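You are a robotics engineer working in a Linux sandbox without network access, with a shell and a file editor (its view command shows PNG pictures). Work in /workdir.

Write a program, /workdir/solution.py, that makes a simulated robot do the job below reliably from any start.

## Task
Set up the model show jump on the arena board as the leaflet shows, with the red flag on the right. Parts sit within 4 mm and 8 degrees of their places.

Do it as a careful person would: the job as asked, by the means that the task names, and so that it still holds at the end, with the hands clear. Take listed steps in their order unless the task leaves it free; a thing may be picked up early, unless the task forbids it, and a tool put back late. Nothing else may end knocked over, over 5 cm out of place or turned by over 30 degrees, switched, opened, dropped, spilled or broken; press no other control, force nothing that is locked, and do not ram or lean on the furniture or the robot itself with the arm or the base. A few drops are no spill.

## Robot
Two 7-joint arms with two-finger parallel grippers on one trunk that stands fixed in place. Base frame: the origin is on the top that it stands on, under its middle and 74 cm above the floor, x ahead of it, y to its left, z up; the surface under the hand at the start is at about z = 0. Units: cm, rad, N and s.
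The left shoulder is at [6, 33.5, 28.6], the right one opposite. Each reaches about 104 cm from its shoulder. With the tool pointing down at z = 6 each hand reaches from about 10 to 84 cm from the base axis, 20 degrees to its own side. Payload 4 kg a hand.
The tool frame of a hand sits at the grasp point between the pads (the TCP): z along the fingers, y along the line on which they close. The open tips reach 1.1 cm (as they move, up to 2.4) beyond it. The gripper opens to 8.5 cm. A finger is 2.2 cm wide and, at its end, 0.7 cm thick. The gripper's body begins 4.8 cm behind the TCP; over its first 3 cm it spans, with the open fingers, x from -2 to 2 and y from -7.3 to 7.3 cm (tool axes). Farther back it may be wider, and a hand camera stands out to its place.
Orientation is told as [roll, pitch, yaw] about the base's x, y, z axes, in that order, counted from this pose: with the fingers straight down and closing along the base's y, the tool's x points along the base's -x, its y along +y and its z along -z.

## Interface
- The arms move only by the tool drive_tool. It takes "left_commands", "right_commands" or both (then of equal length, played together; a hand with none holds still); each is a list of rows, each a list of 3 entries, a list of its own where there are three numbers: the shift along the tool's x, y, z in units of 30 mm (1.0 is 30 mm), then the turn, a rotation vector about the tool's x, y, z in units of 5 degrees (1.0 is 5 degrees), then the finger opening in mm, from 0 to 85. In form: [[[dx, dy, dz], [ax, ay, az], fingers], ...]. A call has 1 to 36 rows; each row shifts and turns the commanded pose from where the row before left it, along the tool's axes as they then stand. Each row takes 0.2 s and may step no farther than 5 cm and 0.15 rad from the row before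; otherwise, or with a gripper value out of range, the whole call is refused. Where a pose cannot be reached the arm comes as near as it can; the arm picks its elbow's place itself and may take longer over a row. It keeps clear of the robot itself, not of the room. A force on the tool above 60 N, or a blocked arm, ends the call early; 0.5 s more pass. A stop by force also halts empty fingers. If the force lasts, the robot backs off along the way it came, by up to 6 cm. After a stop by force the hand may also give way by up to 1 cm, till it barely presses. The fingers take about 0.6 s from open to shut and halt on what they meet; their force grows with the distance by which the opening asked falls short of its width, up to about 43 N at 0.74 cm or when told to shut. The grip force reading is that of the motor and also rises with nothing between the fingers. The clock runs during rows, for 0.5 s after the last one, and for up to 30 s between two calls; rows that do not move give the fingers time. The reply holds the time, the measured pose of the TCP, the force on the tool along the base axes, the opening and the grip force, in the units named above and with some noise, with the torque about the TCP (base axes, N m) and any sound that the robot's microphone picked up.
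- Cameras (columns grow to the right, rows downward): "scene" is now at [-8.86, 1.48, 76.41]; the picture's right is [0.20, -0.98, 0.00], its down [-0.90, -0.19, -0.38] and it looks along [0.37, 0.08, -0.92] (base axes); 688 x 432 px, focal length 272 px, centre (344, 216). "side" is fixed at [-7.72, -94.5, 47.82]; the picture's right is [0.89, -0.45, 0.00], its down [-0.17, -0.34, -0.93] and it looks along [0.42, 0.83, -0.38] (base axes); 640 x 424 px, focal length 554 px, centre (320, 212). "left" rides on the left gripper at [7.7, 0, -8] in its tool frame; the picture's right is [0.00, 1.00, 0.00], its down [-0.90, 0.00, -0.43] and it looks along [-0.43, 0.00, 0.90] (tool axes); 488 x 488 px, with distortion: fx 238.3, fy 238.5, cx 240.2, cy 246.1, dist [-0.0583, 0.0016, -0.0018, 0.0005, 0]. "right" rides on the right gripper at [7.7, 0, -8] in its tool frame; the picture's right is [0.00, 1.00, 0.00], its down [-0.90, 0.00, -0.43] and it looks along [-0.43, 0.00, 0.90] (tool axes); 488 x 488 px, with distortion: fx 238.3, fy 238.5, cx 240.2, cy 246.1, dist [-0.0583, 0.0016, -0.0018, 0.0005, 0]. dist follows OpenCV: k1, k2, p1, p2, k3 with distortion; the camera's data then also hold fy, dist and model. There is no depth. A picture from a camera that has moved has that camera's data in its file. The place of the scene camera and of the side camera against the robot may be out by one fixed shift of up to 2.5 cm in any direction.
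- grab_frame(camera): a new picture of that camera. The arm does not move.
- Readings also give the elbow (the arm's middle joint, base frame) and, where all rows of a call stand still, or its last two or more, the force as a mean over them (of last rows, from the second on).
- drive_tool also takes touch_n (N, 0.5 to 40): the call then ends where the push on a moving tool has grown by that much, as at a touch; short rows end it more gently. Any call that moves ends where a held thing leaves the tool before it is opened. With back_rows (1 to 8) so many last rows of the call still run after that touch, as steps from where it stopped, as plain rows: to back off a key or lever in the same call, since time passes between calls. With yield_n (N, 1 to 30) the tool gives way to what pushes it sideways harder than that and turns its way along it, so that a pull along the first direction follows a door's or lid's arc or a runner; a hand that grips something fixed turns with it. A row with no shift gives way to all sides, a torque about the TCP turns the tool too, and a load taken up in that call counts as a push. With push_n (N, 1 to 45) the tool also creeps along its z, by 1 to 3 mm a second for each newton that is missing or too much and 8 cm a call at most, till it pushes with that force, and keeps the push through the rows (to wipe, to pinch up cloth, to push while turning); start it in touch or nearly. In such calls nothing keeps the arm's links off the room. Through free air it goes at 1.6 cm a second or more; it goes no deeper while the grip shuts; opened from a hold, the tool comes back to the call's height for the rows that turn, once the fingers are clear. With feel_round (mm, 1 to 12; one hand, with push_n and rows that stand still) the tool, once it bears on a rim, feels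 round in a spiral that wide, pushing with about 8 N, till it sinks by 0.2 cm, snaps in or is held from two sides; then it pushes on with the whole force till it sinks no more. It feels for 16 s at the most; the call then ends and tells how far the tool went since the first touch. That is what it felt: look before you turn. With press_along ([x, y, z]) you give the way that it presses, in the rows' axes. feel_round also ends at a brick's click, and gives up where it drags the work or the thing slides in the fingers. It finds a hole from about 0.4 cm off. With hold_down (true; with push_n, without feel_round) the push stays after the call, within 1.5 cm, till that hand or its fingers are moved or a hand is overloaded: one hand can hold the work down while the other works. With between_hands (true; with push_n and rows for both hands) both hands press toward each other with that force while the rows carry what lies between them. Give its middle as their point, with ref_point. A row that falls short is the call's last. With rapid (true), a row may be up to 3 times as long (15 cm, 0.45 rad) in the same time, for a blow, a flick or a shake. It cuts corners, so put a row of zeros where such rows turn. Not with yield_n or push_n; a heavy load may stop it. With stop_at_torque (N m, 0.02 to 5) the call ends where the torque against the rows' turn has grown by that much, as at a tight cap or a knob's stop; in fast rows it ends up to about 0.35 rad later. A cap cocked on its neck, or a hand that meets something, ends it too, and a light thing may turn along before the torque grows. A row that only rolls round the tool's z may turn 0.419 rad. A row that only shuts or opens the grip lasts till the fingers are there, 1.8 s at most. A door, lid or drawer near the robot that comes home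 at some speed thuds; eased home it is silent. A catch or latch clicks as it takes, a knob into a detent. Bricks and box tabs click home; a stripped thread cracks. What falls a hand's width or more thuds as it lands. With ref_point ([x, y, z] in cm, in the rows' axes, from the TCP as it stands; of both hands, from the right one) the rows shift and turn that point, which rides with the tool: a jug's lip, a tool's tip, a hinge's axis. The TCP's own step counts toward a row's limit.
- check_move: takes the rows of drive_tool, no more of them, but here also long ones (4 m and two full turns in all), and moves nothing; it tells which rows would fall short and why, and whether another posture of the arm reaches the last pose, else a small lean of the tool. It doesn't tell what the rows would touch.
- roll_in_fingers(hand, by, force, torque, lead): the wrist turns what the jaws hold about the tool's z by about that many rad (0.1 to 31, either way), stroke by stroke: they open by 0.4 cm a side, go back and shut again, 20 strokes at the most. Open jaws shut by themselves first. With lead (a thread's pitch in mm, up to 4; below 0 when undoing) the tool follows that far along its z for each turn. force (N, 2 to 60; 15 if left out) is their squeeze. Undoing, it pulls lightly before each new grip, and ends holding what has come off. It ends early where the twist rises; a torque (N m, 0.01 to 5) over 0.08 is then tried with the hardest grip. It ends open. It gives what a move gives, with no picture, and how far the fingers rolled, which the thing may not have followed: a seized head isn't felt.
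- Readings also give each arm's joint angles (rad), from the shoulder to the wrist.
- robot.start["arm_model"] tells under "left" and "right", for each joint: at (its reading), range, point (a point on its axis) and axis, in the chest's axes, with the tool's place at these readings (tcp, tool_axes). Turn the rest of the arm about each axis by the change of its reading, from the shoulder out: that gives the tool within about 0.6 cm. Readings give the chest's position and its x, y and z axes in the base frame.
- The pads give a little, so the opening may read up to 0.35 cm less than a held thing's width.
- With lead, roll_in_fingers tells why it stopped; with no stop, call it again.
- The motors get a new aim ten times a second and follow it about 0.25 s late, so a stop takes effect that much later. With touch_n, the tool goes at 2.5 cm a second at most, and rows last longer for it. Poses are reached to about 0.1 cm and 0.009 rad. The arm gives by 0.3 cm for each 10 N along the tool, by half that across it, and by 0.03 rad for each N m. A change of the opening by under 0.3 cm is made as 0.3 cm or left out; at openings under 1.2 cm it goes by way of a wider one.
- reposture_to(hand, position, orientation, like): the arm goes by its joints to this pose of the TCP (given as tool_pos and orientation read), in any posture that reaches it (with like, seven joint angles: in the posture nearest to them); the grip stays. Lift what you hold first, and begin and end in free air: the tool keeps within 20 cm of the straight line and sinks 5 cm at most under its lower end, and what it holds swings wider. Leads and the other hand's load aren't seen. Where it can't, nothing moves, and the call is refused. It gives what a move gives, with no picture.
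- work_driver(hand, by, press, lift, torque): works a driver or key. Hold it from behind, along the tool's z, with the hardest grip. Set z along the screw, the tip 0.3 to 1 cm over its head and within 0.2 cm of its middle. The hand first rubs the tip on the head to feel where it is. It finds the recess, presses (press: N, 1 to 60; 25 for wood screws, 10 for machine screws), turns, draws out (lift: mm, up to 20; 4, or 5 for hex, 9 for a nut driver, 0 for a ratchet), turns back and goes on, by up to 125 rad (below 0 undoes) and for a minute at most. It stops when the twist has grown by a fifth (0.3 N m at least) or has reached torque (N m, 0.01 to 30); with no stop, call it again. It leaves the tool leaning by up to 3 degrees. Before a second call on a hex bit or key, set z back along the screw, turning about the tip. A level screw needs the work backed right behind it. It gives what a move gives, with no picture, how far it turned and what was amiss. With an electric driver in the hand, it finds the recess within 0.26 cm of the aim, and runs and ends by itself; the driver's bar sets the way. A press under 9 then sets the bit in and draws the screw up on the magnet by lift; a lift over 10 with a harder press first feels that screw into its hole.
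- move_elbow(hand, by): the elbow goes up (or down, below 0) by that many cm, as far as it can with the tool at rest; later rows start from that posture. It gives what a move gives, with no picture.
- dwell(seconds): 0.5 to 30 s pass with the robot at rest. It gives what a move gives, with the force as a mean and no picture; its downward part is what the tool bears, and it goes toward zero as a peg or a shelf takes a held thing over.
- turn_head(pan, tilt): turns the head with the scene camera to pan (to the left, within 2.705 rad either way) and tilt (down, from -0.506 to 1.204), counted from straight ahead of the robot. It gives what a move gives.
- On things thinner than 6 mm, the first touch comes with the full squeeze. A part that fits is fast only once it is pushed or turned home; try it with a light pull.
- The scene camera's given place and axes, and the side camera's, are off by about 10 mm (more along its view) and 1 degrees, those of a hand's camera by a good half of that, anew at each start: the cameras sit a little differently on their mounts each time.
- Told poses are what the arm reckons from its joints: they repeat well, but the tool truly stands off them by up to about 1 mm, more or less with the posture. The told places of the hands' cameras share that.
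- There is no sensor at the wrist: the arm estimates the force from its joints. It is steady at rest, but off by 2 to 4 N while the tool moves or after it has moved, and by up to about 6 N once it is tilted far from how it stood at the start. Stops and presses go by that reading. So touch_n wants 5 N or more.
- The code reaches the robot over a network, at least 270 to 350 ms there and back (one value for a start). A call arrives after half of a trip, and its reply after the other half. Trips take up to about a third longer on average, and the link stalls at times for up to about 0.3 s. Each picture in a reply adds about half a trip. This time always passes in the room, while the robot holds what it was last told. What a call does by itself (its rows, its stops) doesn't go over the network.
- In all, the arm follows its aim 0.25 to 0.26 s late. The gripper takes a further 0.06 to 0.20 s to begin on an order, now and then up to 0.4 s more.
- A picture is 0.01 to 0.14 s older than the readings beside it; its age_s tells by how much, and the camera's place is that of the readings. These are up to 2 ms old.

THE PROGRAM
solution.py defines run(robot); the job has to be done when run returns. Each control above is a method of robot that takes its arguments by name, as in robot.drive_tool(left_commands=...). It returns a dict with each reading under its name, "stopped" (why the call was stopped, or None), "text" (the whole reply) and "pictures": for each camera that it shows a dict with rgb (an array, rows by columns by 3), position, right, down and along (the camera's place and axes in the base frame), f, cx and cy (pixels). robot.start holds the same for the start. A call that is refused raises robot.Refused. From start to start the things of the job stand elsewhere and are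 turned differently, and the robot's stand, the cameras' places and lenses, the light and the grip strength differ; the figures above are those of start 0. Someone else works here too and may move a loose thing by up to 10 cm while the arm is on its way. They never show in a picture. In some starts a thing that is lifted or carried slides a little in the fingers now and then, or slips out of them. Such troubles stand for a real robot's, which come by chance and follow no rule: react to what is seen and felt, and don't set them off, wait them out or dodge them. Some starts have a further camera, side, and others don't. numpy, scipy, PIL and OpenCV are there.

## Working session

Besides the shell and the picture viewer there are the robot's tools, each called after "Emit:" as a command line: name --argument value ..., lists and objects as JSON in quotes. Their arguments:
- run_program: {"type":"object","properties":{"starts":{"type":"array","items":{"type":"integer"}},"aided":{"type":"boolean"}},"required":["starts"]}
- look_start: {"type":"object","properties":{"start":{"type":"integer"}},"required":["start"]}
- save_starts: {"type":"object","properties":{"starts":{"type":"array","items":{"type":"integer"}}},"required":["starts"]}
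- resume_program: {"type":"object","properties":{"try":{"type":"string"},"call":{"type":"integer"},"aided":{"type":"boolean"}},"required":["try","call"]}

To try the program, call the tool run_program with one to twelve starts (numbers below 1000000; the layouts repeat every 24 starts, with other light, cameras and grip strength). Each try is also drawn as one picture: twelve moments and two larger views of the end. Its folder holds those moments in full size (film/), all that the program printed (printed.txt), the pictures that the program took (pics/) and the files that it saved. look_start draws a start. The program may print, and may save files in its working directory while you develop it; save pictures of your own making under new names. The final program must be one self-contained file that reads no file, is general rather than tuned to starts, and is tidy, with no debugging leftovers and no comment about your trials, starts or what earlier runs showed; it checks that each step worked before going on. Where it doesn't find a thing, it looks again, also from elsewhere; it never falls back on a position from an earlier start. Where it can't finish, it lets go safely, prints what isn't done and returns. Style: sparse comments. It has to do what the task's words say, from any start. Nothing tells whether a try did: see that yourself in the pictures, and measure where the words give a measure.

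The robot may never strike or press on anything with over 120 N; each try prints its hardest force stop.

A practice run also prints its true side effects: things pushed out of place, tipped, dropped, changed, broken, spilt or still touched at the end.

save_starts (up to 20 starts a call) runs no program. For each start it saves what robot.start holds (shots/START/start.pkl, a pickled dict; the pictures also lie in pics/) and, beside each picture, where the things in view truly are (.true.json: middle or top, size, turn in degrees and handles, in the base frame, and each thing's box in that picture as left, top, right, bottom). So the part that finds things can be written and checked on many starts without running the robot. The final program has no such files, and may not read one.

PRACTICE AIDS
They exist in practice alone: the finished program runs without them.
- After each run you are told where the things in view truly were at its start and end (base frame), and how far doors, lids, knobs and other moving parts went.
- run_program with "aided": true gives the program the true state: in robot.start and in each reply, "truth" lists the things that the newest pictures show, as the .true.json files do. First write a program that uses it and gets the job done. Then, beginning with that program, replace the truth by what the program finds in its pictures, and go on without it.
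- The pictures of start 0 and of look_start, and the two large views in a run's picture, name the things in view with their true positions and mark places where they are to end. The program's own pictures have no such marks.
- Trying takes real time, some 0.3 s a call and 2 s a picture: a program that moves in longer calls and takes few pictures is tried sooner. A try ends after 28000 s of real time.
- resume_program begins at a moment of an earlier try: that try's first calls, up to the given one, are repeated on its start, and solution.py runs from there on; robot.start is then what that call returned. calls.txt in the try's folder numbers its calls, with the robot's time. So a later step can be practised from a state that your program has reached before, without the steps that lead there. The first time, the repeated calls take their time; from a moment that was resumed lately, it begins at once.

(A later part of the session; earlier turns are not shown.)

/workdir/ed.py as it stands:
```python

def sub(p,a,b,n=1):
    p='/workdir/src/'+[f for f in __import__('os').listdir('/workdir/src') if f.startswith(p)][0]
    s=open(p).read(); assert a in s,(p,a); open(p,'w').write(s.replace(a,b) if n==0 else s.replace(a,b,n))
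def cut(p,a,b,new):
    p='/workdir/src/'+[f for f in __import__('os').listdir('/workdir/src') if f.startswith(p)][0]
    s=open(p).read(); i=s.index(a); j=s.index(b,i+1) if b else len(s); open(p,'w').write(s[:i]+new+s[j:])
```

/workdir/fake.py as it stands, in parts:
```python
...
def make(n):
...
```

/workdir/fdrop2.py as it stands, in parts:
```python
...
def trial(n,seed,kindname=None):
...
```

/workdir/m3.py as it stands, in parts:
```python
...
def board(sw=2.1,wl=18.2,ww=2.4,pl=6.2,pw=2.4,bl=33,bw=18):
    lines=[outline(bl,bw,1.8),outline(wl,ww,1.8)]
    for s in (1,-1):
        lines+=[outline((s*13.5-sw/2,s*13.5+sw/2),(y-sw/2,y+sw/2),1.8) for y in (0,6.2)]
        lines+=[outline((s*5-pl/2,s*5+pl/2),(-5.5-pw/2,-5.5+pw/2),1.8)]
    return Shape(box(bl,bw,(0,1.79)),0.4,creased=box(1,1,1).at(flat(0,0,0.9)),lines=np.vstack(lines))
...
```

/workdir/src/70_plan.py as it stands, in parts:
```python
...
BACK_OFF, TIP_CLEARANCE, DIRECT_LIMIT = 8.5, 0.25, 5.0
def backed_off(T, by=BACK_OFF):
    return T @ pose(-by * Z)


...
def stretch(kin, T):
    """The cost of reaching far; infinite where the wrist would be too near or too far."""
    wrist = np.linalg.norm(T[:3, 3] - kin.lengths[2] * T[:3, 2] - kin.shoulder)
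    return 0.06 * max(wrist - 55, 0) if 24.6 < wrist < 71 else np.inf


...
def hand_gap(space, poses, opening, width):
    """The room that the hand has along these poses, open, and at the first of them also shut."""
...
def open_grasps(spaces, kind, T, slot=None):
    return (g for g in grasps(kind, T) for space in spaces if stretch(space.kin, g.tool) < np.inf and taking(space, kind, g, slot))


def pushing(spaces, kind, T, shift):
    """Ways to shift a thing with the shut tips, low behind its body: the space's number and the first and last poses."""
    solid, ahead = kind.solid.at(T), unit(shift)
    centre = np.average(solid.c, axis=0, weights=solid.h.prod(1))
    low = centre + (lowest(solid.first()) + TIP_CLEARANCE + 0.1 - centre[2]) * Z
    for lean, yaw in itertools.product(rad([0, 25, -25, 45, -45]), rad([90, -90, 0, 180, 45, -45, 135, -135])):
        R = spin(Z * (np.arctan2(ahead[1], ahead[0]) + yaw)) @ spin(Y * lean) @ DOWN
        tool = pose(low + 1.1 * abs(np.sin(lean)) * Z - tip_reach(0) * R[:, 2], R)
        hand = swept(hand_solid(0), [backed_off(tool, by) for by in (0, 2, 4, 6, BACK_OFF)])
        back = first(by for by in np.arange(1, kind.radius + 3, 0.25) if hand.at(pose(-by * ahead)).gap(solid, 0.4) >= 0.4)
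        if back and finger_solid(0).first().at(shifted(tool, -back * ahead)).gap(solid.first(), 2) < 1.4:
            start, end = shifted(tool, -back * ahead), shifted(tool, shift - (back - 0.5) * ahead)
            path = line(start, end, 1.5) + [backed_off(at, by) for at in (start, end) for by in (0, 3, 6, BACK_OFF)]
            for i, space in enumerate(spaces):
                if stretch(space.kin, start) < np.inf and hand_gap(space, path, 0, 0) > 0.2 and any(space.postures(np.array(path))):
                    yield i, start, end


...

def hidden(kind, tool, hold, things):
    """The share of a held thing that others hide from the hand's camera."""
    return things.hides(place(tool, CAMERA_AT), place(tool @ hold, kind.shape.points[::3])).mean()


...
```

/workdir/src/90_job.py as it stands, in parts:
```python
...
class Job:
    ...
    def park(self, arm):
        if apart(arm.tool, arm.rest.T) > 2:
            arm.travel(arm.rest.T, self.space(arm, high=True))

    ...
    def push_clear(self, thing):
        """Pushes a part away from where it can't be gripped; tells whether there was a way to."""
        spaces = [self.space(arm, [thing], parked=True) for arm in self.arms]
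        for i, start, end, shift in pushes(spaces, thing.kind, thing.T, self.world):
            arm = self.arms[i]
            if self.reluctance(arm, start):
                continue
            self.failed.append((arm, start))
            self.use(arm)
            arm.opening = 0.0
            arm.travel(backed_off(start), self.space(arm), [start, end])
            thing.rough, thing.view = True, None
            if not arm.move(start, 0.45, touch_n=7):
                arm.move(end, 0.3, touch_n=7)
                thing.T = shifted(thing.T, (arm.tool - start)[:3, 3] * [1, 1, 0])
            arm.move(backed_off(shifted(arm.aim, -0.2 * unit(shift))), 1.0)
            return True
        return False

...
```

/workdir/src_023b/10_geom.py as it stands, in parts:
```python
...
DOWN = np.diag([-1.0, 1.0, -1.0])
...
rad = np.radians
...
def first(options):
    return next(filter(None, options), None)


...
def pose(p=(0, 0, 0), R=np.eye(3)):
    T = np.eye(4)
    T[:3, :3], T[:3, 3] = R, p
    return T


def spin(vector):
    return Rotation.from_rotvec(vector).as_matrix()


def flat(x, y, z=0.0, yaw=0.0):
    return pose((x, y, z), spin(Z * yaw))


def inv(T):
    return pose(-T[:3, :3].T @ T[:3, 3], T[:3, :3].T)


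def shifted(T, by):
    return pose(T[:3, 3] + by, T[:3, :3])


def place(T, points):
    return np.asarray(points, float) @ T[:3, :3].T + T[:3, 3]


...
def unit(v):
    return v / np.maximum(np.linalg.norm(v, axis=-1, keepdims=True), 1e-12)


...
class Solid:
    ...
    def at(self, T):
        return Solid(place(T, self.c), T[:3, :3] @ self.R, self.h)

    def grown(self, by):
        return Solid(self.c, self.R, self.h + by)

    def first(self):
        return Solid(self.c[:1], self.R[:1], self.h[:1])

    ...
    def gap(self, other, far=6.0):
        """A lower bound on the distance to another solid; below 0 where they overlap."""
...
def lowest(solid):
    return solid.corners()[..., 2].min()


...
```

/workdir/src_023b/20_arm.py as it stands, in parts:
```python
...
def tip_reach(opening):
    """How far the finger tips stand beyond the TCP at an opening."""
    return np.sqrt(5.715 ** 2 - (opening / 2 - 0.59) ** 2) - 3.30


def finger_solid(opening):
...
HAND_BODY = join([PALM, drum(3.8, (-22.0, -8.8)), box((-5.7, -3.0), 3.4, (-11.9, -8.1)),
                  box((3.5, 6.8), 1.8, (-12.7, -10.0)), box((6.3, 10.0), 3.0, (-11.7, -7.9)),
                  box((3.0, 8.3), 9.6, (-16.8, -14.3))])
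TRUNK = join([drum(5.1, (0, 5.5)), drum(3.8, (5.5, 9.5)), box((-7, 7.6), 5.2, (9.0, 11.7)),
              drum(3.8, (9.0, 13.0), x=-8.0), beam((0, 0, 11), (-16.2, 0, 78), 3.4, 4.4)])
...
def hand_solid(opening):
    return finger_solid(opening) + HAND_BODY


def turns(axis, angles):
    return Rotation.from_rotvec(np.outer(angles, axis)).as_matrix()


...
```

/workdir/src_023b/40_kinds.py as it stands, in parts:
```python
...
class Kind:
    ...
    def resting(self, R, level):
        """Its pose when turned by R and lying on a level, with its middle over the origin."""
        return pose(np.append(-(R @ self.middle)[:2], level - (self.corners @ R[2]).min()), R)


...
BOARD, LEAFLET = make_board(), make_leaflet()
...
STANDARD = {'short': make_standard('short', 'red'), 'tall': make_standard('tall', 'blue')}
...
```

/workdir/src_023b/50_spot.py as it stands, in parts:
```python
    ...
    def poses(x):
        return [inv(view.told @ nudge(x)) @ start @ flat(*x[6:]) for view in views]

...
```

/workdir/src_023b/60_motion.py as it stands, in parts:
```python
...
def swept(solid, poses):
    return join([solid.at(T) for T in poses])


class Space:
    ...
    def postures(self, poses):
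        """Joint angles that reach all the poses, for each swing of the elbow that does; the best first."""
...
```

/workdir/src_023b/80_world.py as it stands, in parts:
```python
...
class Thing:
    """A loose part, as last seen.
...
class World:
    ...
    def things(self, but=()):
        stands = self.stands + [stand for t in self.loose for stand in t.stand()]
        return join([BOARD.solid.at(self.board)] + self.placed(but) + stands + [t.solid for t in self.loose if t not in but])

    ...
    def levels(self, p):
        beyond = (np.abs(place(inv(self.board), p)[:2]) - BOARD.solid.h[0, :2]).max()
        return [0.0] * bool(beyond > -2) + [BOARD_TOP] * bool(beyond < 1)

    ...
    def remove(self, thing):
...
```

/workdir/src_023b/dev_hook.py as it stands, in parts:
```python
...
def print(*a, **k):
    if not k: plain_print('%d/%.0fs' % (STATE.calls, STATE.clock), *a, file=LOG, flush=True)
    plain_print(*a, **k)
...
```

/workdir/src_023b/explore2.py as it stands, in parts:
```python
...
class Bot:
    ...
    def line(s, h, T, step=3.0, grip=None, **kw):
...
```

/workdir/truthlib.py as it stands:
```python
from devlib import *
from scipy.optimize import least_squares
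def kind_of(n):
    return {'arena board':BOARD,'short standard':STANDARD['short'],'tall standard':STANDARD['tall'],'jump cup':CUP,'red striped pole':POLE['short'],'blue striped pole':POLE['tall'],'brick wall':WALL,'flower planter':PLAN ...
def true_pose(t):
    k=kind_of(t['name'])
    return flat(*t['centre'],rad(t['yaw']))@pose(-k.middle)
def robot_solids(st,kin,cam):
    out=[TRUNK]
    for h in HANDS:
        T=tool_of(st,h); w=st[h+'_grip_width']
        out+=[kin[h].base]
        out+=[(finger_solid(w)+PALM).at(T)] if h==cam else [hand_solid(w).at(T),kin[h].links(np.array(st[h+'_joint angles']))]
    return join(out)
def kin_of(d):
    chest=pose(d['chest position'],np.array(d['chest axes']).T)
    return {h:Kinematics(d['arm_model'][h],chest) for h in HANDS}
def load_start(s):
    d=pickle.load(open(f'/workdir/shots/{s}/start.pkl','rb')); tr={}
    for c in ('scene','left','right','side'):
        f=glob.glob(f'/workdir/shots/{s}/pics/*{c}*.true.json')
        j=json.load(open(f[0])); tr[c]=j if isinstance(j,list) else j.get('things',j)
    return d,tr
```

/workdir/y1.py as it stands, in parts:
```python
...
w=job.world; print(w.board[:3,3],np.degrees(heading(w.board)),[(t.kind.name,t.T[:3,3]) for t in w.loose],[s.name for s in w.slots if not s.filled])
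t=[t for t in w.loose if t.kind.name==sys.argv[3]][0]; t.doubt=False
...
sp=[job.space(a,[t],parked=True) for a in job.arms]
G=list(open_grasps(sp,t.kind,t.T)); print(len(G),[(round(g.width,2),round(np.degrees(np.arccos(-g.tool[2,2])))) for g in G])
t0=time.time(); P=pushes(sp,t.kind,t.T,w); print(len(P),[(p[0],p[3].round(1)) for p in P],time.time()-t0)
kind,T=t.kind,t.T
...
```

```bash
cd /workdir && export OMP_NUM_THREADS=1 && sed '/^kind,T=/,$d' y1.py | sed '/pushes(sp/d' > y2.py && cat >> y2.py <<'E'
kind,T=t.kind,t.T
shift=float(sys.argv[5])*spin(Z*rad(float(sys.argv[4])))@w.board[:3,0]
solid, ahead = kind.solid.at(T), unit(shift)
centre = np.average(solid.c, axis=0, weights=solid.h.prod(1))
low = centre + (lowest(solid.first()) + TIP_CLEARANCE + 0.1 - centre[2]) * Z
print(place(inv(w.board),low))
for lean, yaw in itertools.product(rad([0, 25, -25, 45, -45]), rad([90, -90, 0, 180, 45, -45, 135, -135])):
    R = spin(Z * (np.arctan2(ahead[1], ahead[0]) + yaw)) @ spin(Y * lean) @ DOWN
    tool = pose(low + 1.1 * abs(np.sin(lean)) * Z - tip_reach(0) * R[:, 2], R)
    hand = swept(hand_solid(0), [backed_off(tool, by) for by in (0, 2, 4, 6, BACK_OFF)])
    back = first(by for by in np.arange(1, kind.radius + 3, 0.25) if hand.at(pose(-by * ahead)).gap(solid, 0.4) >= 0.4)
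    if not back: continue
    near=finger_solid(0).first().at(shifted(tool, -back * ahead)).gap(solid.first(), 2)
    start, end = shifted(tool, -back * ahead), shifted(tool, shift - (back - 0.5) * ahead)
    path = line(start, end, 1.5) + [backed_off(at, by) for at in (start, end) for by in (0, 3, 6, BACK_OFF)]
    F=swept(finger_solid(0),path); B=swept(HAND_BODY,path)
    print(round(np.degrees(lean)),round(np.degrees(yaw)),back,'near %.2f'%near,'fing %.2f body %.2f'%(F.gap(sp[0].things,1),B.gap(sp[0].things,1.5)),'col',[round((F+B).gap(s.column,1),2) for s in sp],'low %.2f %.2f'%(lowest(F),lowest(B)),[any(s.postures(np.array(path))) for s in sp])
E
python y2.py runs/043_start1411 -1 "white flag" 270 6| tail -41; python y2.py runs/043_start1401 -1 "red flag" 90 3| tail -41 | sort -k10 | head -41
```

```text
[25.19 15.5   0.  ] 93.45976989854681 [('white flag', array([31.085, -2.308,  0.108]))] ['the white flag']
board frame [-18.131  -4.81    0.108] [[-0.903 -0.43  -0.    31.085]
 [ 0.43  -0.903 -0.    -2.308]
 [-0.    -0.     1.     0.108]
 [ 0.     0.     0.     1.   ]]
hemmed True
0 []
[-18.061  -4.683   0.457]
0 0 5.0 near 2.00 fing -1.98 body -1.64 col [1, 1] low 0.46 7.64 [True, True]
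0 180 5.0 near 2.00 fing -1.98 body -1.64 col [1, 1] low 0.46 7.64 [True, True]
0 45 4.75 near 2.00 fing -1.76 body -1.47 col [1, 1] low 0.46 7.64 [True, True]
0 -45 6.75 near 2.00 fing -1.38 body -1.96 col [1, 1] low 0.46 7.64 [True, True]
0 135 6.75 near 2.00 fing -1.38 body -1.33 col [1, 1] low 0.46 7.64 [True, True]
0 -135 4.75 near 2.00 fing -1.76 body -1.47 col [1, 1] low 0.46 7.64 [True, True]
25 90 6.75 near 2.00 fing -2.45 body -3.11 col [1, 1] low 0.46 6.59 [True, True]
25 -90 4.0 near 2.00 fing 0.56 body 1.19 col [1, 1] low 0.46 6.59 [True, True]
25 180 2.75 near 0.47 fing -1.94 body -1.65 col [1, 1] low 0.46 6.59 [True, True]
25 135 4.25 near 1.87 fing -2.18 body -3.51 col [1, 1] low 0.46 6.59 [False, False]
25 -135 3.25 near 1.00 fing 0.09 body 0.83 col [1, 1] low 0.46 6.59 [True, False]
-25 90 4.0 near 2.00 fing 0.56 body 1.50 col [1, 1] low 0.46 6.02 [True, True]
-25 -90 6.75 near 2.00 fing -2.45 body -3.11 col [1, 1] low 0.46 6.02 [True, True]
-25 0 2.75 near 0.64 fing -1.94 body -1.65 col [1, 1] low 0.46 6.02 [True, True]
-25 45 3.25 near 1.67 fing 0.09 body 0.83 col [1, 1] low 0.46 6.02 [True, False]
-25 -45 4.25 near 1.67 fing -2.18 body -3.51 col [1, 1] low 0.46 6.02 [False, False]
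45 90 6.0 near 2.00 fing -2.78 body -2.79 col [1, 1] low 0.46 4.62 [False, True]
45 -90 3.25 near 1.26 fing 0.78 body 1.50 col [1, 1] low 0.46 4.62 [False, False]
45 180 2.5 near 0.46 fing -2.46 body -2.03 col [np.float64(0.61), np.float64(0.61)] low 0.46 4.62 [False, False]
45 135 2.5 near 0.55 fing -2.30 body -3.82 col [1, 1] low 0.46 4.62 [False, False]
45 -135 2.75 near 0.66 fing 0.50 body 1.50 col [1, 1] low 0.46 4.62 [False, False]
-45 90 3.25 near 1.96 fing 0.78 body 1.50 col [1, 1] low 0.46 1.44 [False, False]
-45 -90 6.0 near 2.00 fing -2.78 body -2.79 col [1, 1] low 0.46 1.44 [False, True]
-45 0 2.5 near 0.61 fing -2.46 body -2.03 col [np.float64(-1.65), np.float64(-1.65)] low 0.46 1.44 [False, False]
-45 45 2.75 near 1.31 fing 0.50 body 1.50 col [1, 1] low 0.46 1.44 [False, False]
-45 -45 2.5 near 0.40 fing -2.30 body -3.82 col [1, 1] low 0.46 1.44 [False, False]
[18.004 19.115  0.529]
-45 -45 4.75 near 2.00 fing -2.10 body -3.71 col [np.float64(-0.52), np.float64(0.03)] low 0.53 1.51 [False, False]
45 135 4.75 near 2.00 fing -2.10 body -3.71 col [np.float64(-0.52), np.float64(0.03)] low 0.53 4.69 [False, False]
-45 -90 5.0 near 2.00 fing 0.74 body 1.32 col [np.float64(-0.61), np.float64(-0.13)] low 0.53 1.51 [True, True]
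45 90 5.0 near 2.00 fing 0.74 body 1.32 col [np.float64(-0.61), np.float64(-0.13)] low 0.53 4.69 [True, True]
-25 -45 4.75 near 2.00 fing -0.22 body -1.59 col [np.float64(-0.72), np.float64(-0.19)] low 0.53 6.09 [False, False]
-25 -90 4.75 near 2.00 fing 0.90 body 1.50 col [np.float64(-0.92), np.float64(-0.48)] low 0.53 6.09 [True, False]
-45 -135 4.25 near 1.96 fing 1.00 body 1.50 col [np.float64(-1.32), np.float64(-0.85)] low 0.53 1.51 [False, True]
45 45 4.25 near 2.00 fing 1.00 body 1.50 col [np.float64(-1.32), np.float64(-0.85)] low 0.53 4.69 [False, True]
-25 -135 4.25 near 2.00 fing 1.00 body 1.50 col [np.float64(-2.87), np.float64(-2.3)] low 0.53 6.09 [False, False]
-45 0 3.0 near 1.61 fing -2.18 body -2.00 col [np.float64(-2.91), np.float64(-2.35)] low 0.53 1.51 [False, False]
45 180 3.0 near 1.36 fing -2.18 body -2.00 col [np.float64(-2.91), np.float64(-2.35)] low 0.53 4.69 [False, False]
25 45 4.25 near 2.00 fing 1.00 body 1.50 col [np.float64(-3.35), np.float64(-2.95)] low 0.53 6.66 [False, False]
25 135 4.75 near 2.00 fing -0.22 body -1.79 col [np.float64(-4.03), np.float64(-3.63)] low 0.53 6.66 [False, False]
25 90 4.75 near 2.00 fing 0.90 body 1.50 col [np.float64(-4.19), np.float64(-3.79)] low 0.53 6.66 [True, False]
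-25 0 3.25 near 1.74 fing -0.07 body -1.00 col [np.float64(-4.24), np.float64(-3.7)] low 0.53 6.09 [True, False]
25 180 3.25 near 1.49 fing -0.07 body -0.57 col [np.float64(-4.5), np.float64(-4.1)] low 0.53 6.66 [True, False]
0 -90 4.75 near 2.00 fing 1.00 body 1.50 col [np.float64(-4.6), np.float64(-4.2)] low 0.53 7.71 [False, False]
0 -45 4.5 near 2.00 fing 1.00 body -0.65 col [np.float64(-4.65), np.float64(-4.25)] low 0.53 7.71 [False, False]
0 -135 4.25 near 2.00 fing 1.00 body 1.50 col [np.float64(-4.98), np.float64(-4.58)] low 0.53 7.71 [False, False]
0 0 5.0 near 2.00 fing 1.00 body 0.41 col [np.float64(-5.04), np.float64(-4.64)] low 0.53 7.71 [False, False]
0 180 5.0 near 2.00 fing 1.00 body 1.50 col [np.float64(-5.04), np.float64(-4.64)] low 0.53 7.71 [False, False]
0 45 4.25 near 2.00 fing 1.00 body 1.50 col [np.float64(-5.58), np.float64(-5.03)] low 0.53 7.71 [False, False]
-45 180 5.0 near 1.17 fing 1.00 body 1.50 col [np.float64(-5.71), np.float64(-5.31)] low 0.53 1.51 [False, False]
45 0 5.0 near 1.41 fing 1.00 body 1.50 col [np.float64(-5.71), np.float64(-5.31)] low 0.53 4.69 [False, False]
-25 180 5.0 near 2.00 fing 1.00 body 1.50 col [np.float64(-5.8), np.float64(-5.4)] low 0.53 6.09 [False, False]
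25 0 5.0 near 2.00 fing 1.00 body 1.50 col [np.float64(-5.8), np.float64(-5.4)] low 0.53 6.66 [False, False]
-45 45 2.5 near 1.64 fing 1.00 body 1.50 col [np.float64(-6.36), np.float64(-5.96)] low 0.53 1.51 [True, False]
45 -135 2.5 near 0.97 fing 1.00 body 1.50 col [np.float64(-6.36), np.float64(-5.96)] low 0.53 4.69 [True, False]
-25 45 3.0 near 2.00 fing 1.00 body 1.50 col [np.float64(-6.92), np.float64(-6.52)] low 0.53 6.09 [False, False]
25 -135 3.0 near 1.43 fing 1.00 body 1.50 col [np.float64(-6.92), np.float64(-6.52)] low 0.53 6.66 [False, False]
0 90 4.75 near 2.00 fing 1.00 body 1.50 col [np.float64(-7.26), np.float64(-6.86)] low 0.53 7.71 [False, False]
0 135 4.5 near 2.00 fing 1.00 body 1.50 col [np.float64(-7.39), np.float64(-6.87)] low 0.53 7.71 [False, False]
-45 135 4.25 near 1.78 fing 1.00 body 1.50 col [np.float64(-8.41), np.float64(-7.88)] low 0.53 1.51 [False, False]
45 -45 4.25 near 1.08 fing 1.00 body 1.50 col [np.float64(-8.41), np.float64(-7.88)] low 0.53 4.69 [False, False]
-45 90 2.75 near 1.88 fing 1.00 body 1.50 col [np.float64(-8.72), np.float64(-8.2)] low 0.53 1.51 [False, False]
45 -90 2.75 near 1.18 fing 1.00 body 1.50 col [np.float64(-8.72), np.float64(-8.2)] low 0.53 4.69 [False, False]
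-25 135 4.0 near 1.60 fing 1.00 body 1.50 col [np.float64(-8.89), np.float64(-8.49)] low 0.53 6.09 [False, False]
25 -45 4.0 near 1.13 fing 1.00 body 1.50 col [np.float64(-8.89), np.float64(-8.49)] low 0.53 6.66 [False, False]
-25 90 3.25 near 2.00 fing 1.00 body 1.50 col [np.float64(-8.9), np.float64(-8.5)] low 0.53 6.09 [False, False]
25 -90 3.25 near 1.68 fing 1.00 body 1.50 col [np.float64(-8.9), np.float64(-8.5)] low 0.53 6.66 [False, False]
```

```bash
cd /workdir && export OMP_NUM_THREADS=1 && python - <<'E'
from ed import *
cut('70','def pushing(spaces','def hidden(','''def behind(kind, T, ahead):
    """Poses of the shut hand just behind a thing, first those where the tips would meet its body."""
    solid, found = kind.solid.at(T), []
    centre = np.average(solid.c, axis=0, weights=solid.h.prod(1))
    low = centre + (lowest(solid.first()) + TIP_CLEARANCE + 0.1 - centre[2]) * Z
    hand = swept(hand_solid(0), [pose(-by * Z) for by in (0, 2, 4, 6, BACK_OFF)])
    for aside, lean, yaw in itertools.product((0, 0.9, -0.9), rad([0, 25, -25, 42, -42]), rad([90, -90, 0, 180, 45, -45, 135, -135])):
        R = spin(Z * (np.arctan2(ahead[1], ahead[0]) + yaw)) @ spin(Y * lean) @ DOWN
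        tool = pose(low + aside * np.cross(Z, ahead) + 1.1 * abs(np.sin(lean)) * Z - tip_reach(0) * R[:, 2], R)
        starts = (shifted(tool, -by * ahead) for by in np.arange(1.5, kind.radius + 3, 0.25))
        start = first(at for at in starts if hand.gap(solid.at(inv(at)), 0.4) >= 0.4)
        found += [] if start is None else [start]
    return sorted(found, key=lambda start: finger_solid(0).first().at(start).gap(solid.first(), 2) > 1.4)


def pushing(spaces, starts, shift):
    """Those of some poses that a hand can push on from: the space's number and the first and last poses."""
    for start, (i, space) in itertools.product(starts, enumerate(spaces)):
        end = shifted(start, shift + 0.5 * unit(shift))
        path = line(start, end, 1.5) + [backed_off(at, by) for at in (start, end) for by in (0, 3, 6, BACK_OFF)]
        if (stretch(space.kin, start) < np.inf and all(hand_gap(space, poses, 0, 0) > 0.2 for poses in ([start], path))
                and any(space.postures(np.array(path)))):
            yield i, start, end


def pushes(spaces, kind, T, world):
    """Ways to push a thing to where it can be gripped; those that open the most grasps first."""
    around, lifted, ways = spaces[0].things + spaces[0].fixtures, shifted(T, 0.4 * Z), []
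    body, least = kind.solid.at(T).c[0], min(kind.solid.at(lifted).gap(around, 0.3), 0.3) - 0.15
    for ahead in turns(Z, rad(np.arange(0, 360, 22.5))) @ world.board[:3, 0]:
        starts = cache(partial(behind, kind, T, ahead))
        for shift in np.outer((3, 6, 10), ahead):
            free = swept(kind.solid, line(lifted, shifted(lifted, shift), 1)).gap(around, 1) >= least
            way = free and set(world.levels(body + shift)) <= set(world.levels(body)) and first(pushing(spaces, starts(), shift))
            if not way:
                break
            ways.append((len(list(itertools.islice(open_grasps(spaces, kind, shifted(T, shift + 0.1 * Z)), 60))), *way))
    return [way for count, *way in sorted(ways, key=lambda way: -way[0]) if count]


''')
sub('90','for i, start, end, shift in pushes','for i, start, end in pushes')
sub('90','-0.2 * unit(shift))','0.2 * unit((start - end)[:3, 3]))')
E
grep -n "def first" -A6 src/10_geom.py; sed -i 's/(p\[0\],p\[3\].round(1))/(p[0],(p[2]-p[1])[:2,3].round(1))/' y1.py; sed -i '/^kind,T=/,$d' y1.py
python y1.py runs/043_start1411 -1 "white flag" | tail -3; python y1.py runs/043_start1401 -1 "red flag" | tail -3; cat fdrop2.py;  wc -l /tmp/w0?.log
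```

```text
31:def first(options):
32-    return next(filter(None, options), None)
33-
34-
35-# ---------------------------------------------------------------- geometry
36-
37-def pose(p=(0, 0, 0), R=np.eye(3)):
--
106:    def first(self):
107-        return Solid(self.c[:1], self.R[:1], self.h[:1])
108-
109-    def corners(self):
110-        return self.c[:, None] + np.einsum('kij,knj->kni', self.R, CORNERS * self.h[:, None])
111-
112-    def local(self, points):
 [ 0.     0.     0.     1.   ]]
hemmed True
0 []
 [  0.      0.      0.      1.   ]]
hemmed True
0 []
"""Planner test: a part lies somewhere on the board; with uncovering."""
from fake import *
def scenario(n,seed,kindname):
    rng=np.random.default_rng(1000*n+seed); f,job=make(n); w=job.world; job.busy=job.arms[0]
    for a in job.arms: job.park(a)
    cand=[i for i,s in enumerate(w.slots) if i>2 and (kindname is None or kindname in s.kind.name)]
    i=int(rng.choice(cand)); kind=w.slots[i].kind
    for s in w.slots[:i]:
        s.filled=True; ts=[t for t in w.loose if t.kind is s.kind]
        if ts: w.remove(ts[0])
    ts=[t for t in w.loose if t.kind is kind]
    if not ts: return None
    for s in w.slots[i+1:]:
        if s.kind is kind and len(ts)>1: s.filled=True; w.remove(ts.pop())
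    w.remove(ts[0])
    for _ in range(2000):
        p=place(w.board,[rng.uniform(-15.5,15.5),rng.uniform(-8,8),0]); R=kind.rests[rng.integers(len(kind.rests))]
        if kind in STANDARD.values(): R=kind.rests[1]
        T=flat(p[0],p[1],0,rng.uniform(0,6.3))@kind.resting(R,BOARD_TOP+0.02)
        if kind.solid.at(T).gap(w.things()+w.fixtures(0)+job.arms[0].kin.base+job.arms[1].kin.base,1)>=0: break
    else: return None
    w.loose.append(Thing(kind,T,0.1)); return f,job,kind,T,i
def trial(n,seed,kindname=None):
    sc=scenario(n,seed,kindname)
    if not sc: return
    f,job,kind,T,i=sc; w=job.world; log=[]; t0=time.time(); ok=False
    for it in range(24):
        slots=first([s for s in step if not s.filled] for step in w.steps)
        if not slots or w.slots.index(slots[0])>i and slots[0].kind is not kind: ok=True; break
        try:
            things=[t for t in w.loose if t.kind is slots[0].kind]
            plan=job.choose(things,slots)
            if plan is None:
                t=things[0]; T0=t.T
                if job.push_clear(t): log.append('PUSH%.0f'%apart(T0,t.T)); continue
            if plan is None: raise Trouble('no way')
            log.append('%s%s%s:%s%.0f'%('OFF-' if plan.thing.slot else '','' if plan.thing.kind is kind else plan.thing.kind.name,'' if plan.goal.kind else '>S%.0f'%plan.goal.T[2,2],plan.arm.name[0],np.degrees(np.arccos(-plan.grasp.tool[2,2]))))
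            carry(f,job,plan,log)
        except Trouble as e:
            log.append('TROUBLE %s'%e); break
    print(n,seed,'ok  ' if ok else 'FAIL',kind.name,'up',T[2,:3].round(0)+0,place(inv(w.board),place(T,kind.middle))[:2].round(),'cpu %.0f'%(time.time()-t0),' '.join(log),flush=True)
if __name__=='__main__':
    seeds=range(int(sys.argv[1]),int(sys.argv[2])); kn=sys.argv[3] if len(sys.argv)>3 else None
    for seed in seeds:
        for n in range(24): trial(n,seed,kn)
  139 /tmp/w03.log
  139 /tmp/w08.log
  278 totalTraceback (most recent call last):
  File "/workdir/y1.py", line 12, in <module>
    t0=time.time(); P=pushes(sp,t.kind,t.T,w); print(len(P),[(p[0],(p[2]-p[1])[:2,3].round(1)) for p in P],time.time()-t0)
                      ~~~~~~^^^^^^^^^^^^^^^^^
  File "/workdir/src/70_plan.py", line 114, in pushes
    way = free and set(world.levels(body + shift)) <= set(world.levels(body)) and first(pushing(spaces, starts(), shift))
                                                                                                        ~~~~~~^^
  File "/workdir/src/70_plan.py", line 91, in behind
    start = first(at for at in starts if hand.gap(solid.at(inv(at)), 0.4) >= 0.4)
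  File "/workdir/src/10_geom.py", line 32, in first
    return next(filter(None, options), None)
ValueError: The truth value of an array with more than one element is ambiguous. Use a.any() or a.all()
Traceback (most recent call last):
  File "/workdir/y1.py", line 12, in <module>
    t0=time.time(); P=pushes(sp,t.kind,t.T,w); print(len(P),[(p[0],(p[2]-p[1])[:2,3].round(1)) for p in P],time.time()-t0)
                      ~~~~~~^^^^^^^^^^^^^^^^^
  File "/workdir/src/70_plan.py", line 114, in pushes
    way = free and set(world.levels(body + shift)) <= set(world.levels(body)) and first(pushing(spaces, starts(), shift))
                                                                                                        ~~~~~~^^
  File "/workdir/src/70_plan.py", line 91, in behind
    start = first(at for at in starts if hand.gap(solid.at(inv(at)), 0.4) >= 0.4)
  File "/workdir/src/10_geom.py", line 32, in first
    return next(filter(None, options), None)
ValueError: The truth value of an array with more than one element is ambiguous. Use a.any() or a.all()
```

```bash
cd /workdir && export OMP_NUM_THREADS=1 && python - <<'E'
from ed import *
sub('70','''        start = first(at for at in starts if hand.gap(solid.at(inv(at)), 0.4) >= 0.4)
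        found += [] if start is None else [start]
''','''        found += itertools.islice((at for at in starts if hand.gap(solid.at(inv(at)), 0.4) >= 0.4), 1)
''')
E
python y1.py runs/043_start1411 -1 "white flag" | tail -3; python y1.py runs/043_start1401 -1 "red flag" | tail -3; cat fake.py
```

```text
hemmed True
0 []
6 [(0, array([ 6.1, -2.1])), (0, array([ 9.9, -3.4])), (0, array([6.5, 0.4])), (0, array([10.5,  0.6])), (0, array([ 3.3, -1.1])), (0, array([3.5, 0.2]))] 21.538177013397217
hemmed True
0 []
1 [(1, array([-1.6,  6.3]))] 7.989372491836548
"""Kinematic stand-in: tests planning and routes with the true layout."""
from truthlib import *
import truthlib, devlib
SM=pickle.load(open('/workdir/startmounts.pkl','rb'))
class Fake:
    class Refused(Exception): pass
    def __init__(s,n):
        s.start,s.tr=load_start(n); s.kin=kin_of(s.start); s.st={k:v for k,v in s.start.items() if k!='pictures'}
        s.T={h:tool_of(s.st,h) for h in HANDS}; s.clock=0; s.nrep=0; s.job=None; s.minroom=9
    def put(s,h,T,q):
        s.T[h]=T; s.st[h+'_tool_pos']=T[:3,3].tolist(); s.st[h+'_orientation']=Rotation.from_matrix(T[:3,:3]@DOWN).as_euler('xyz').tolist(); s.st[h+'_joint angles']=q.tolist()
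    def drive_tool(s,**kw):
        h='left' if 'left_commands' in kw else 'right'; rows=kw[h+'_commands']; assert 1<=len(rows)<=36
        T=s.T[h]; P=[]
        for d,a,g in rows:
            assert np.linalg.norm(d)*3<=5.0 and np.linalg.norm(a)*rad(5)<=0.15,(d,a)
            T=T@pose(np.array(d)*3,spin(np.array(a)*rad(5))); P.append(T)
        q=s.kin[h].follow(np.array(s.st[h+'_joint angles']),P); r=s.kin[h].room(q).min(); s.minroom=min(s.minroom,r)
        s.put(h,T,q[-1]); s.clock+=0.2*len(rows)+0.9
        s.st[h+'_grip_width']=max(g/10,s.width.get(h,0)); s.st['stopped']='touch' if kw.get('touch_n')==5 else None
        return s.st
    width={}
    def reposture_to(s,hand,position,orientation,like):
        s.clock+=1+np.abs(np.array(like)-s.st[hand+'_joint angles']).max()/0.33; s.nrep+=1
        s.put(hand,pose(position,Rotation.from_euler('xyz',orientation).as_matrix()@DOWN),np.array(like)); return s.st
def layout(f,n):
    things={}
    for c in f.tr:
        for t in f.tr[c]:
            if 'centre' in t and kind_of(t['name']): things[(t['name'],tuple(np.round(t['centre'],0)))]=t
    return [(kind_of(t['name']),true_pose(t)) for t in things.values()]
def make(n):
    f=Fake(n); f.width={}; job=Job(f); w=job.world
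    for k,T in layout(f,n):
        if k is BOARD: w.board=T
        else:
            if k not in POLE.values() and k not in STANDARD.values(): T[2,3]=0
            w.loose.append(Thing(k,T,0.1))
    v=View(f.start['pictures']['scene'],SM[n,'scene']); v.robot=robot_solids(f.start,f.kin,'scene').grown(0.6)
    w.see_room(v); job.overview=v
    job.margin=1.2
    for a in job.arms: job.choose_rest(a)
    return f,job
def carry(f,job,plan,log):
    arm,tool=plan.arm,plan.grasp.tool; w=job.world
    job.use(arm); arm.opening=max(plan.opening,5)
    arm.travel(backed_off(tool),job.space(arm),[tool]+lift_poses(tool))
    f.width[arm.name]=plan.grasp.width; job.study=lambda a,t,h: h; job.take(plan)
    g=plan.goal; t=g.T@plan.turn@inv(arm.hold)
    arm.travel(shifted(t,g.hover*Z),job.space(arm),[t]); arm.move(t)
    kind=arm.load.kind; arm.width=plan.grasp.width
    job.let_go(arm); f.width[arm.name]=0
    if g.kind: g.filled=True
    else: w.loose.append(Thing(kind,g.T@plan.turn,0.1))
def test(n,verbose=False):
    f,job=make(n); w=job.world; log=[]; t00=time.time()
    job.busy=job.arms[0]
    for a in job.arms: job.park(a)
    log.append('rest %s'%[a.rest.T[:2,3].round() for a in job.arms][1])
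    for it in range(40):
        slots=next(filter(None,([s for s in st if not s.filled] for st in w.steps)),None)
        if slots is None: break
        t0=time.time()
        try:
            plan=job.choose([t for t in w.loose if t.kind is slots[0].kind],slots)
            if plan is None: raise Trouble('no way')
            tilt=np.degrees(np.arccos(-plan.grasp.tool[2,2]))
            tag='%s%s:%s%.0f'%(plan.thing.kind.name.split()[-1][:4],'' if plan.goal.kind else '>STAGE',plan.arm.name[0],tilt)+('(c%.1f)'%plan.cost if plan.cost>3 else '')
            log.append(tag); r0=f.nrep
            carry(f,job,plan,log)
            if f.nrep>r0: log[-1]+='*'
            if time.time()-t0>6: log[-1]+='[%.0fs]'%(time.time()-t0)
        except Trouble as e:
            log.append('TROUBLE %s'%e); break
    print(n,'done' if slots is None else 'FAIL','sim %.0f cpu %.0f room %.2f'%(f.clock,time.time()-t00,f.minroom),' '.join(log),flush=True)
    return f,job
if __name__=='__main__':
    for n in (map(int,sys.argv[1:]) if sys.argv[1:] else range(24)): test(n)
```

```bash
cd /workdir && export OMP_NUM_THREADS=1 && cat > fdrop3.py <<'E'
"""Planner test: a part has come to rest against something on the bench."""
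import fdrop2
from fdrop2 import *
def scenario(n,seed,kindname):
    rng=np.random.default_rng(1000*n+seed); f,job=make(n); w=job.world; job.busy=job.arms[0]
    for a in job.arms: job.park(a)
    cand=[i for i,s in enumerate(w.slots) if (kindname is None or kindname in s.kind.name)]
    i=int(rng.choice(cand)); kind=w.slots[i].kind
    for s in w.slots[:i]:
        s.filled=True; ts=[t for t in w.loose if t.kind is s.kind]
        if ts: w.remove(ts[0])
    ts=[t for t in w.loose if t.kind is kind]
    if not ts: return None
    for s in w.slots[i+1:]:
        if s.kind is kind and len(ts)>1: s.filled=True; w.remove(ts.pop())
    src=ts[0].T[:3,3]; w.remove(ts[0]); obst=w.things()+TRUNK+LEAFLET.solid.at(w.leaflet)+job.arms[0].kin.base.grown(-0.3)+job.arms[1].kin.base.grown(-0.3)
    for _ in range(2000):
        p=src+rng.uniform()*(place(w.board,w.slots[i].at[:3,3])-src); R=kind.rests[rng.integers(len(kind.rests))]
        if kind in STANDARD.values(): R=kind.rests[1]
        T=flat(p[0],p[1],0,rng.uniform(0,6.3))@kind.resting(R,0.02); d=spin(Z*rng.uniform(0,6.3))@X
        if kind.solid.at(T).gap(obst,1)<0: continue
        for k in range(60):
            U=shifted(T,0.3*d)
            if kind.solid.at(U).gap(obst,1)<0: w.loose.append(Thing(kind,T,0.1)); return f,job,kind,T,i
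            T=U
fdrop2.scenario=scenario
if __name__=='__main__':
    seeds=range(int(sys.argv[1]),int(sys.argv[2])); kn=sys.argv[3] if len(sys.argv)>3 else None
    for seed in seeds:
        for n in range(24): fdrop2.trial(n,seed,kn)
E
sleep 200; wc -l /tmp/w0?.log; pgrep -f c7.py; grep BAD /tmp/w03.log | cut -c1-200; echo;  grep BAD /tmp/w08.log | cut -c1-200
```

```text
  221 /tmp/w03.log
  221 /tmp/w08.log
  442 total
BAD 022_start6 157 white flag [ 52.8 -27.2   1.3] tilt 71 x [1.  0.3 0. ] z [-0.3  0.9  0.3] ([53.0, -27.7, 1.1], 90) e 0.46 lead 0.50
BAD 024_start59 164 red flag [45.2  8.1  3.7] tilt 0 x [0.8 0.6 0. ] z [-0. -0.  1.] ([44.0, 9.6, 2.9], 90) e 0.36 lead 0.35
BAD 024_start68 168 white flag [24.  -0.3  1.1] tilt 90 x [ 1. -0. -0.] z [-0. -1. -0.] ([23.4, -0.7, 1.1], 90) e 0.36 lead 0.07
BAD 043_start1400 20 wall [39.4 34.4  4.8] tilt 180 x [ 0.  1. -0.] z [ 0. -0. -1.] ([58.3, -16.3, 2.5], 0) e 0.46 lead 0.60
BAD 043_start1400 26 wall [-16.6 -45.7  12.6] tilt 24 x [-0.2  1.  -0.1] z [0.4 0.2 0.9] ([58.3, -16.3, 2.5], 0) e 0.21 lead 0.05
BAD 043_start1407 124 red flag [15.9 -7.1  2.9] tilt 90 x [-0.9  0.5  0. ] z [-0.5 -0.9  0. ] ([20.9, 1.1, 18.4], 0) e 0.14 lead 0.15
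BAD 043_start1407 145 red flag [30.5  1.5  3.4] tilt 0 x [-0.8  0.6 -0. ] z [-0.  0.  1.] ([21.2, 1.3, 18.4], 1) e 0.06 lead 0.24
BAD 043_start1407 153 red flag [ 19.4 -44.2   2.4] tilt 68 x [ 0.2  0.3 -0.9] z [0.6 0.7 0.4] ([21.2, 1.3, 18.4], 1) e 0.03 lead 0.08
BAD 043_start1407 159 red flag [22.6  0.5 14.3] tilt 160 x [ 0.7 -0.6 -0.3] z [-0.2  0.3 -0.9] ([21.2, 1.3, 18.4], 1) e 0.36 lead 0.07
BAD 043_start1410 129 cup [ 49.2 -47.1   1.2] tilt 100 x [ 1.  -0.  -0.1] z [-0.1 -1.  -0.2] ([30.5, -27.0, 0.8], 0) e 0.54 lead 0.01
BAD 043_start1410 147 cup [ 29.7 -46.6   1.7] tilt 99 x [-1.   0.1 -0.1] z [ 0.1  1.  -0.2] ([23.7, 17.2, 5.2], 0) e 0.48 lead 0.02
BAD 043_start1410 161 cup [  4.2 -46.9   0.8] tilt 90 x [1. 0. 0.] z [ 0. -1. -0.] ([23.7, 17.2, 5.2], 0) e 0.46 lead 0.20
BAD 043_start1411 200 red flag [28.4 18.5  1.7] tilt 97 x [ 0.   0.1 -1. ] z [ 0.1 -1.  -0.1] ([28.4, 18.3, 3.5], 102) e 0.81 lead 1.00

BAD 022_start6 157 white flag [ 52.8 -27.2   1.3] tilt 71 x [1.  0.3 0. ] z [-0.3  0.9  0.3] ([53.0, -27.7, 1.1], 90) e 0.46 lead 0.67
BAD 024_start59 164 red flag [45.2  8.1  3.7] tilt 0 x [0.8 0.6 0. ] z [-0. -0.  1.] ([44.0, 9.6, 2.9], 90) e 0.36 lead 0.33
BAD 024_start68 168 white flag [23.1  0.1  1.2] tilt 70 x [-1.  -0.1  0. ] z [-0.1  0.9  0.3] ([23.4, -0.7, 1.1], 90) e 0.47 lead 0.14
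BAD 043_start1400 20 wall [39.4 34.4  4.8] tilt 180 x [ 0.  1. -0.] z [ 0. -0. -1.] ([58.3, -16.3, 2.5], 0) e 0.46 lead 0.88
BAD 043_start1400 26 wall [-16.6 -45.7  12.6] tilt 24 x [-0.2  1.  -0.1] z [0.4 0.2 0.9] ([58.3, -16.3, 2.5], 0) e 0.21 lead 0.05
BAD 043_start1407 124 red flag [15.9 -7.1  2.9] tilt 90 x [-0.9  0.5  0. ] z [-0.5 -0.9  0. ] ([20.9, 1.1, 18.4], 0) e 0.14 lead 0.07
BAD 043_start1407 145 red flag [30.5  1.5  3.4] tilt 0 x [-0.8  0.6 -0. ] z [-0.  0.  1.] ([21.2, 1.3, 18.4], 1) e 0.06 lead 0.19
BAD 043_start1407 153 red flag [ 19.4 -44.2   2.4] tilt 68 x [ 0.2  0.3 -0.9] z [0.6 0.7 0.4] ([21.2, 1.3, 18.4], 1) e 0.03 lead 0.07
BAD 043_start1407 159 red flag [22.6  0.5 14.3] tilt 160 x [ 0.7 -0.6 -0.3] z [-0.2  0.3 -0.9] ([21.2, 1.3, 18.4], 1) e 0.36 lead 0.19
BAD 043_start1410 129 cup [ 49.2 -47.1   1.2] tilt 100 x [ 1.  -0.  -0.1] z [-0.1 -1.  -0.2] ([30.5, -27.0, 0.8], 0) e 0.54 lead 0.00
BAD 043_start1410 147 cup [ 29.7 -46.6   1.7] tilt 99 x [-1.   0.1 -0.1] z [ 0.1  1.  -0.2] ([23.7, 17.2, 5.2], 0) e 0.48 lead 0.01
BAD 043_start1410 161 cup [  1.9 -46.9   0.6] tilt 90 x [ 1.  0. -0.] z [ 0. -1. -0.] ([23.7, 17.2, 5.2], 0) e 0.48 lead 0.24
BAD 043_start1411 200 red flag [28.4 18.5  1.7] tilt 97 x [ 0.   0.1 -1. ] z [ 0.1 -1.  -0.1] ([28.4, 18.3, 3.5], 102) e 0.81 lead 1.00
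```

```bash
cd /workdir && export OMP_NUM_THREADS=1 && (nohup python fdrop3.py 0 2 flag > /tmp/fd3_flag.log 2>&1 &); (nohup python fdrop3.py 0 2 cup > /tmp/fd3_cup.log 2>&1 &) ; python sm.py 043_start1400 | cut -c1-200 | head -16; python sm.py 043_start1407 | cut -c1-200 | tail -22; python sm.py 043_start1410 | cut -c1-200 | tail -22
```

```text
== 043_start1400
      71/231s ('wall', '[39.45 34.44  7.28] y89.5 t0.0', 'up -1.00', [0.63, 0.39, 0.36], 'lead 0.60') (2.0s)
      73/237s ('wall', '[39.25 34.39  3.13] y89.6 t0.0', 'up 1.00', [0.44, 0.08, 0.17, 0.22], 'lead 0.54') (2.8s)
      75/244s ('wall', '[39.22 34.39  3.34] y91.7 t0.0', 'up 1.00', [0.37, 0.22, 0.15, 0.24, 0.17], 'lead 0.29') (3.4s)
      89/312s ('wall', '[-17.46 -46.11  10.26] y103.3 t23.5', 'up 0.92', [0.17, 0.16, 0.29], 'lead 0.05') (2.0s)
      91/320s ('wall', '[-14.74 -41.76  10.69] y91.4 t0.0', 'up 1.00', [0.39, 0.52, 0.22, 0.24], 'lead 0.37') (2.7s)
      93/326s ('wall', '[-17.94 -43.68   6.16] y104.6 t0.0', 'up 1.00', [0.12, 0.21, 0.33, 0.19, 0.19], 'lead 0.05') (3.4s)
      116/428s ('wall', '[ 58.23 -16.37  -0.1 ] y174.8 t0.1', 'up 1.00', [0.87, 0.96, 0.6], 'lead 1.00') (1.8s)
120/449s wall r w2.2 t0> -0.3 looks27 g0.84 g0.84 g0.84 g0.88/203 g0.89 g0.89 g0.86 g0.88/184 [0.04 0.06] | low 0.41 
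137/486s planter r w6.0 t0> -0.4 g0.74 g0.72 g0.72/245 [0.37 0.09] [0.33 0.12] FEEL [-0.04 0.16] | low 0.61 
160/549s planter r w6.0 t0> 0.7 g0.72 g0.73 g0.74/233 [0.43 0.03] [0.02 0.07] | low 0.77 
      199/654s ('short standard', '[41.09 37.02  0.61] y-91.9 t0.0', 'up 1.00', [0.86, 0.74, 0.72], 'lead 1.00') (1.7s)
203/672s short standard l w1.4 t0> -0.3 looks7 [0.10 0.04] | low 0.98 
224/717s short standard l w1.4 t0> 0.1 [0.13 0.05] | low 0.96 
242/763s tall standard l w1.4 t0> -0.5 g0.88 g0.88 g0.87 g0.88/165 [0.03 0.07] | low 0.77 
259/802s tall standard l w1.4 t0> -0.2 g0.90 g0.91 g0.90 g0.90/169 [0.06 0.02] | low 0.83 
      260/677s ('cup', '[28.02 34.53 -0.11] y-22.8 t0.0', 'up 1.00', [0.87, 0.83, 0.85], 'lead 0.92') (2.9s)
269/698s cup l w2.18 t0> 0.2 g0.55 g0.58 g0.54/199 [-0.07 0.10] | low 0.56 
295/764s cup l w2.18 t24> 1.5 g0.75 g0.74 g0.51/176 [0.01 0.06] | low 0.70 
312/804s red pole l w1.2 t0> -0.2 g0.90 g0.90 g0.90 g0.55/237 [0.13 0.10] | low 0.73 
329/844s blue pole l w1.2 t0> -0.2 g0.96 g0.95 g0.96 g0.58/229 [0.20 0.04] | low 0.77 
347/892s red flag l w2.09 t0> 0.1 g0.51 g0.88 g0.53/159 | low 1.00 
    364/928s Trying again: the red flag slipped out of the fingers.
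      388/1006s ('red flag', '[18.17 -4.93  2.92] y151.2 t90.0', 'up 0.00', [0.2, 0.13, 0.07], 'lead 0.15') (2.3s)
      391/1019s ('red flag', '[15.85 -9.72  1.57] y-122.9 t90.0', 'up 0.00', [0.06, 0.05, 0.09, 0.17], 'lead 0.11') (3.1s)
      393/1031s ('red flag', '[ 15.35 -10.17   1.97] y154.5 t90.0', 'up -0.00', [0.02, 0.04, 0.02, 0.11, 0.15], 'lead 0.14') (3.8s)
      437/1152s ('red flag', '[31.33  0.91  0.41] y143.2 t0.0', 'up 1.00', [0.03, 0.08, 0.07], 'lead 0.24') (1.7s)
      439/1161s ('red flag', '[23.11  3.52 15.49] y39.7 t20.8', 'up -0.93', [0.57, 0.46, 0.46, 0.36], 'lead 1.00') (2.9s)
      441/1168s ('red flag', '[22.83  3.36 15.32] y32.0 t12.2', 'up -0.98', [0.48, 0.44, 0.45, 0.33, 0.36], 'lead 1.00') (3.6s)
      474/1270s ('red flag', '[ 17.52 -46.74   2.19] y52.4 t68.0', 'up 0.37', [0.02, 0.02, 0.04], 'lead 0.08') (2.3s)
      476/1278s ('red flag', '[ 17.64 -46.57   1.32] y-37.5 t90.0', 'up -0.00', [0.04, 0.03, 0.04, 0.0], 'lead 0.26') (2.9s)
      478/1286s ('red flag', '[ 17.41 -45.05   0.82] y150.3 t90.0', 'up -0.00', [0.07, 0.29, 0.35, 0.03, 0.24], 'lead 0.32') (3.7s)
      487/1312s ('red flag', '[22.57  0.3  17.49] y-41.0 t19.8', 'up -0.94', [0.23, 0.42, 0.43], 'lead 0.07') (2.2s)
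      489/1318s ('red flag', '[22.92  0.98 16.76] y50.7 t33.6', 'up -0.83', [0.22, 0.44, 0.25, 0.47], 'lead 0.19') (2.9s)
      491/1327s ('red flag', '[22.75  1.18 16.88] y51.5 t28.8', 'up -0.88', [0.39, 0.23, 0.3, 0.5, 0.48], 'lead 0.78') (3.4s)
506/1362s white flag l w2.09 t37> 3.4 looks27 g0.47 g0.79 g0.47/172 [0.05 0.09] | low 0.82 
    529/1420s The jump is set up.
    529/1420s sim 1420 s, real 1823 s, 173 pictures
240/580s cup r w4.29 t12> 0.5 g0.70 g0.71 g0.53/183 | low 1.00 
    246/600s Trying again: the cup slipped out of the fingers.
      407/1111s ('cup', '[ 48.21 -46.27   1.41] y-2.8 t80.3', 'up -0.17', [0.71, 0.48, 0.41], 'lead 0.01') (3.1s)
      409/1118s ('cup', '[ 50.06 -46.21   1.09] y-178.7 t77.3', 'up -0.22', [0.76, 0.62, 0.34, 0.43], 'lead 0.12') (4.3s)
      412/1132s ('cup', '[ 49.88 -47.73   0.84] y179.1 t80.4', 'up 0.17', [0.75, 0.54, 0.33, 0.36, 0.47], 'lead 0.00') (5.4s)
      419/1159s ('cup', '[ 54.61 -47.96   0.64] y-179.5 t67.7', 'up 0.38', [0.73, 0.19, 0.61], 'lead 0.05') (3.1s)
      422/1172s ('cup', '[ 55.47 -45.73   0.87] y-179.9 t76.7', 'up 0.23', [0.24, 0.75, 0.36, 0.41], 'lead 0.01') (4.3s)
      424/1181s ('cup', '[ 55.46 -45.74   0.88] y-178.8 t80.4', 'up 0.17', [0.3, 0.72, 0.32, 0.47, 0.53], 'lead 0.08') (5.3s)
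426/1194s cup r w2.18 t24> 1.8 looks56 g0.68 g0.68 g0.59/181 [-0.03 0.02] | low 0.62 
      453/1271s ('cup', '[ 30.7  -47.48   1.9 ] y176.9 t81.2', 'up -0.15', [0.71, 0.28, 0.45], 'lead 0.02') (3.1s)
      455/1278s ('cup', '[ 28.37 -45.86   1.32] y-0.4 t86.7', 'up 0.06', [0.78, 0.35, 0.25, 0.45], 'lead 0.01') (4.3s)
      457/1287s ('cup', '[ 28.88 -45.89   0.85] y-0.0 t86.7', 'up 0.06', [0.83, 0.4, 0.28, 0.39, 0.53], 'lead 0.33') (5.4s)
      483/1365s ('cup', '[  3.14 -46.12   0.82] y0.1 t90.0', 'up -0.00', [0.34, 0.66, 0.38], 'lead 0.20') (3.2s)
      485/1374s ('cup', '[  0.96 -46.04   0.8 ] y-0.4 t86.3', 'up -0.06', [0.3, 0.7, 0.53, 0.42], 'lead 0.07') (4.3s)
      487/1381s ('cup', '[  3.61 -46.11   0.73] y-0.0 t90.0', 'up -0.00', [0.42, 0.59, 0.43, 0.4, 0.36], 'lead 0.32') (5.3s)
      493/1403s ('cup', '[ 28.39 -47.56   0.34] y1.2 t90.0', 'up 0.00', [0.53, 0.42, 0.69], 'lead 0.31') (3.2s)
      495/1410s ('cup', '[ 27.57 -47.53   0.67] y0.2 t90.0', 'up -0.00', [0.39, 0.31, 0.72, 0.52], 'lead 0.70') (4.1s)
      497/1419s ('cup', '[ 22.49 -47.55   0.5 ] y3.3 t90.0', 'up -0.00', [0.43, 0.49, 0.71, 0.5, 0.85], 'lead 0.25') (5.1s)
 SLOT('cup on left tall standard', False | low 1.00 
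    727/2141s Stopping: a cup wasn't found.
    729/2152s Not done: the cup on the left tall standard, the red pole, the blue pole, the red flag, the white flag.
    729/2152s sim 2152 s, real 2619 s, 240 pictures
```

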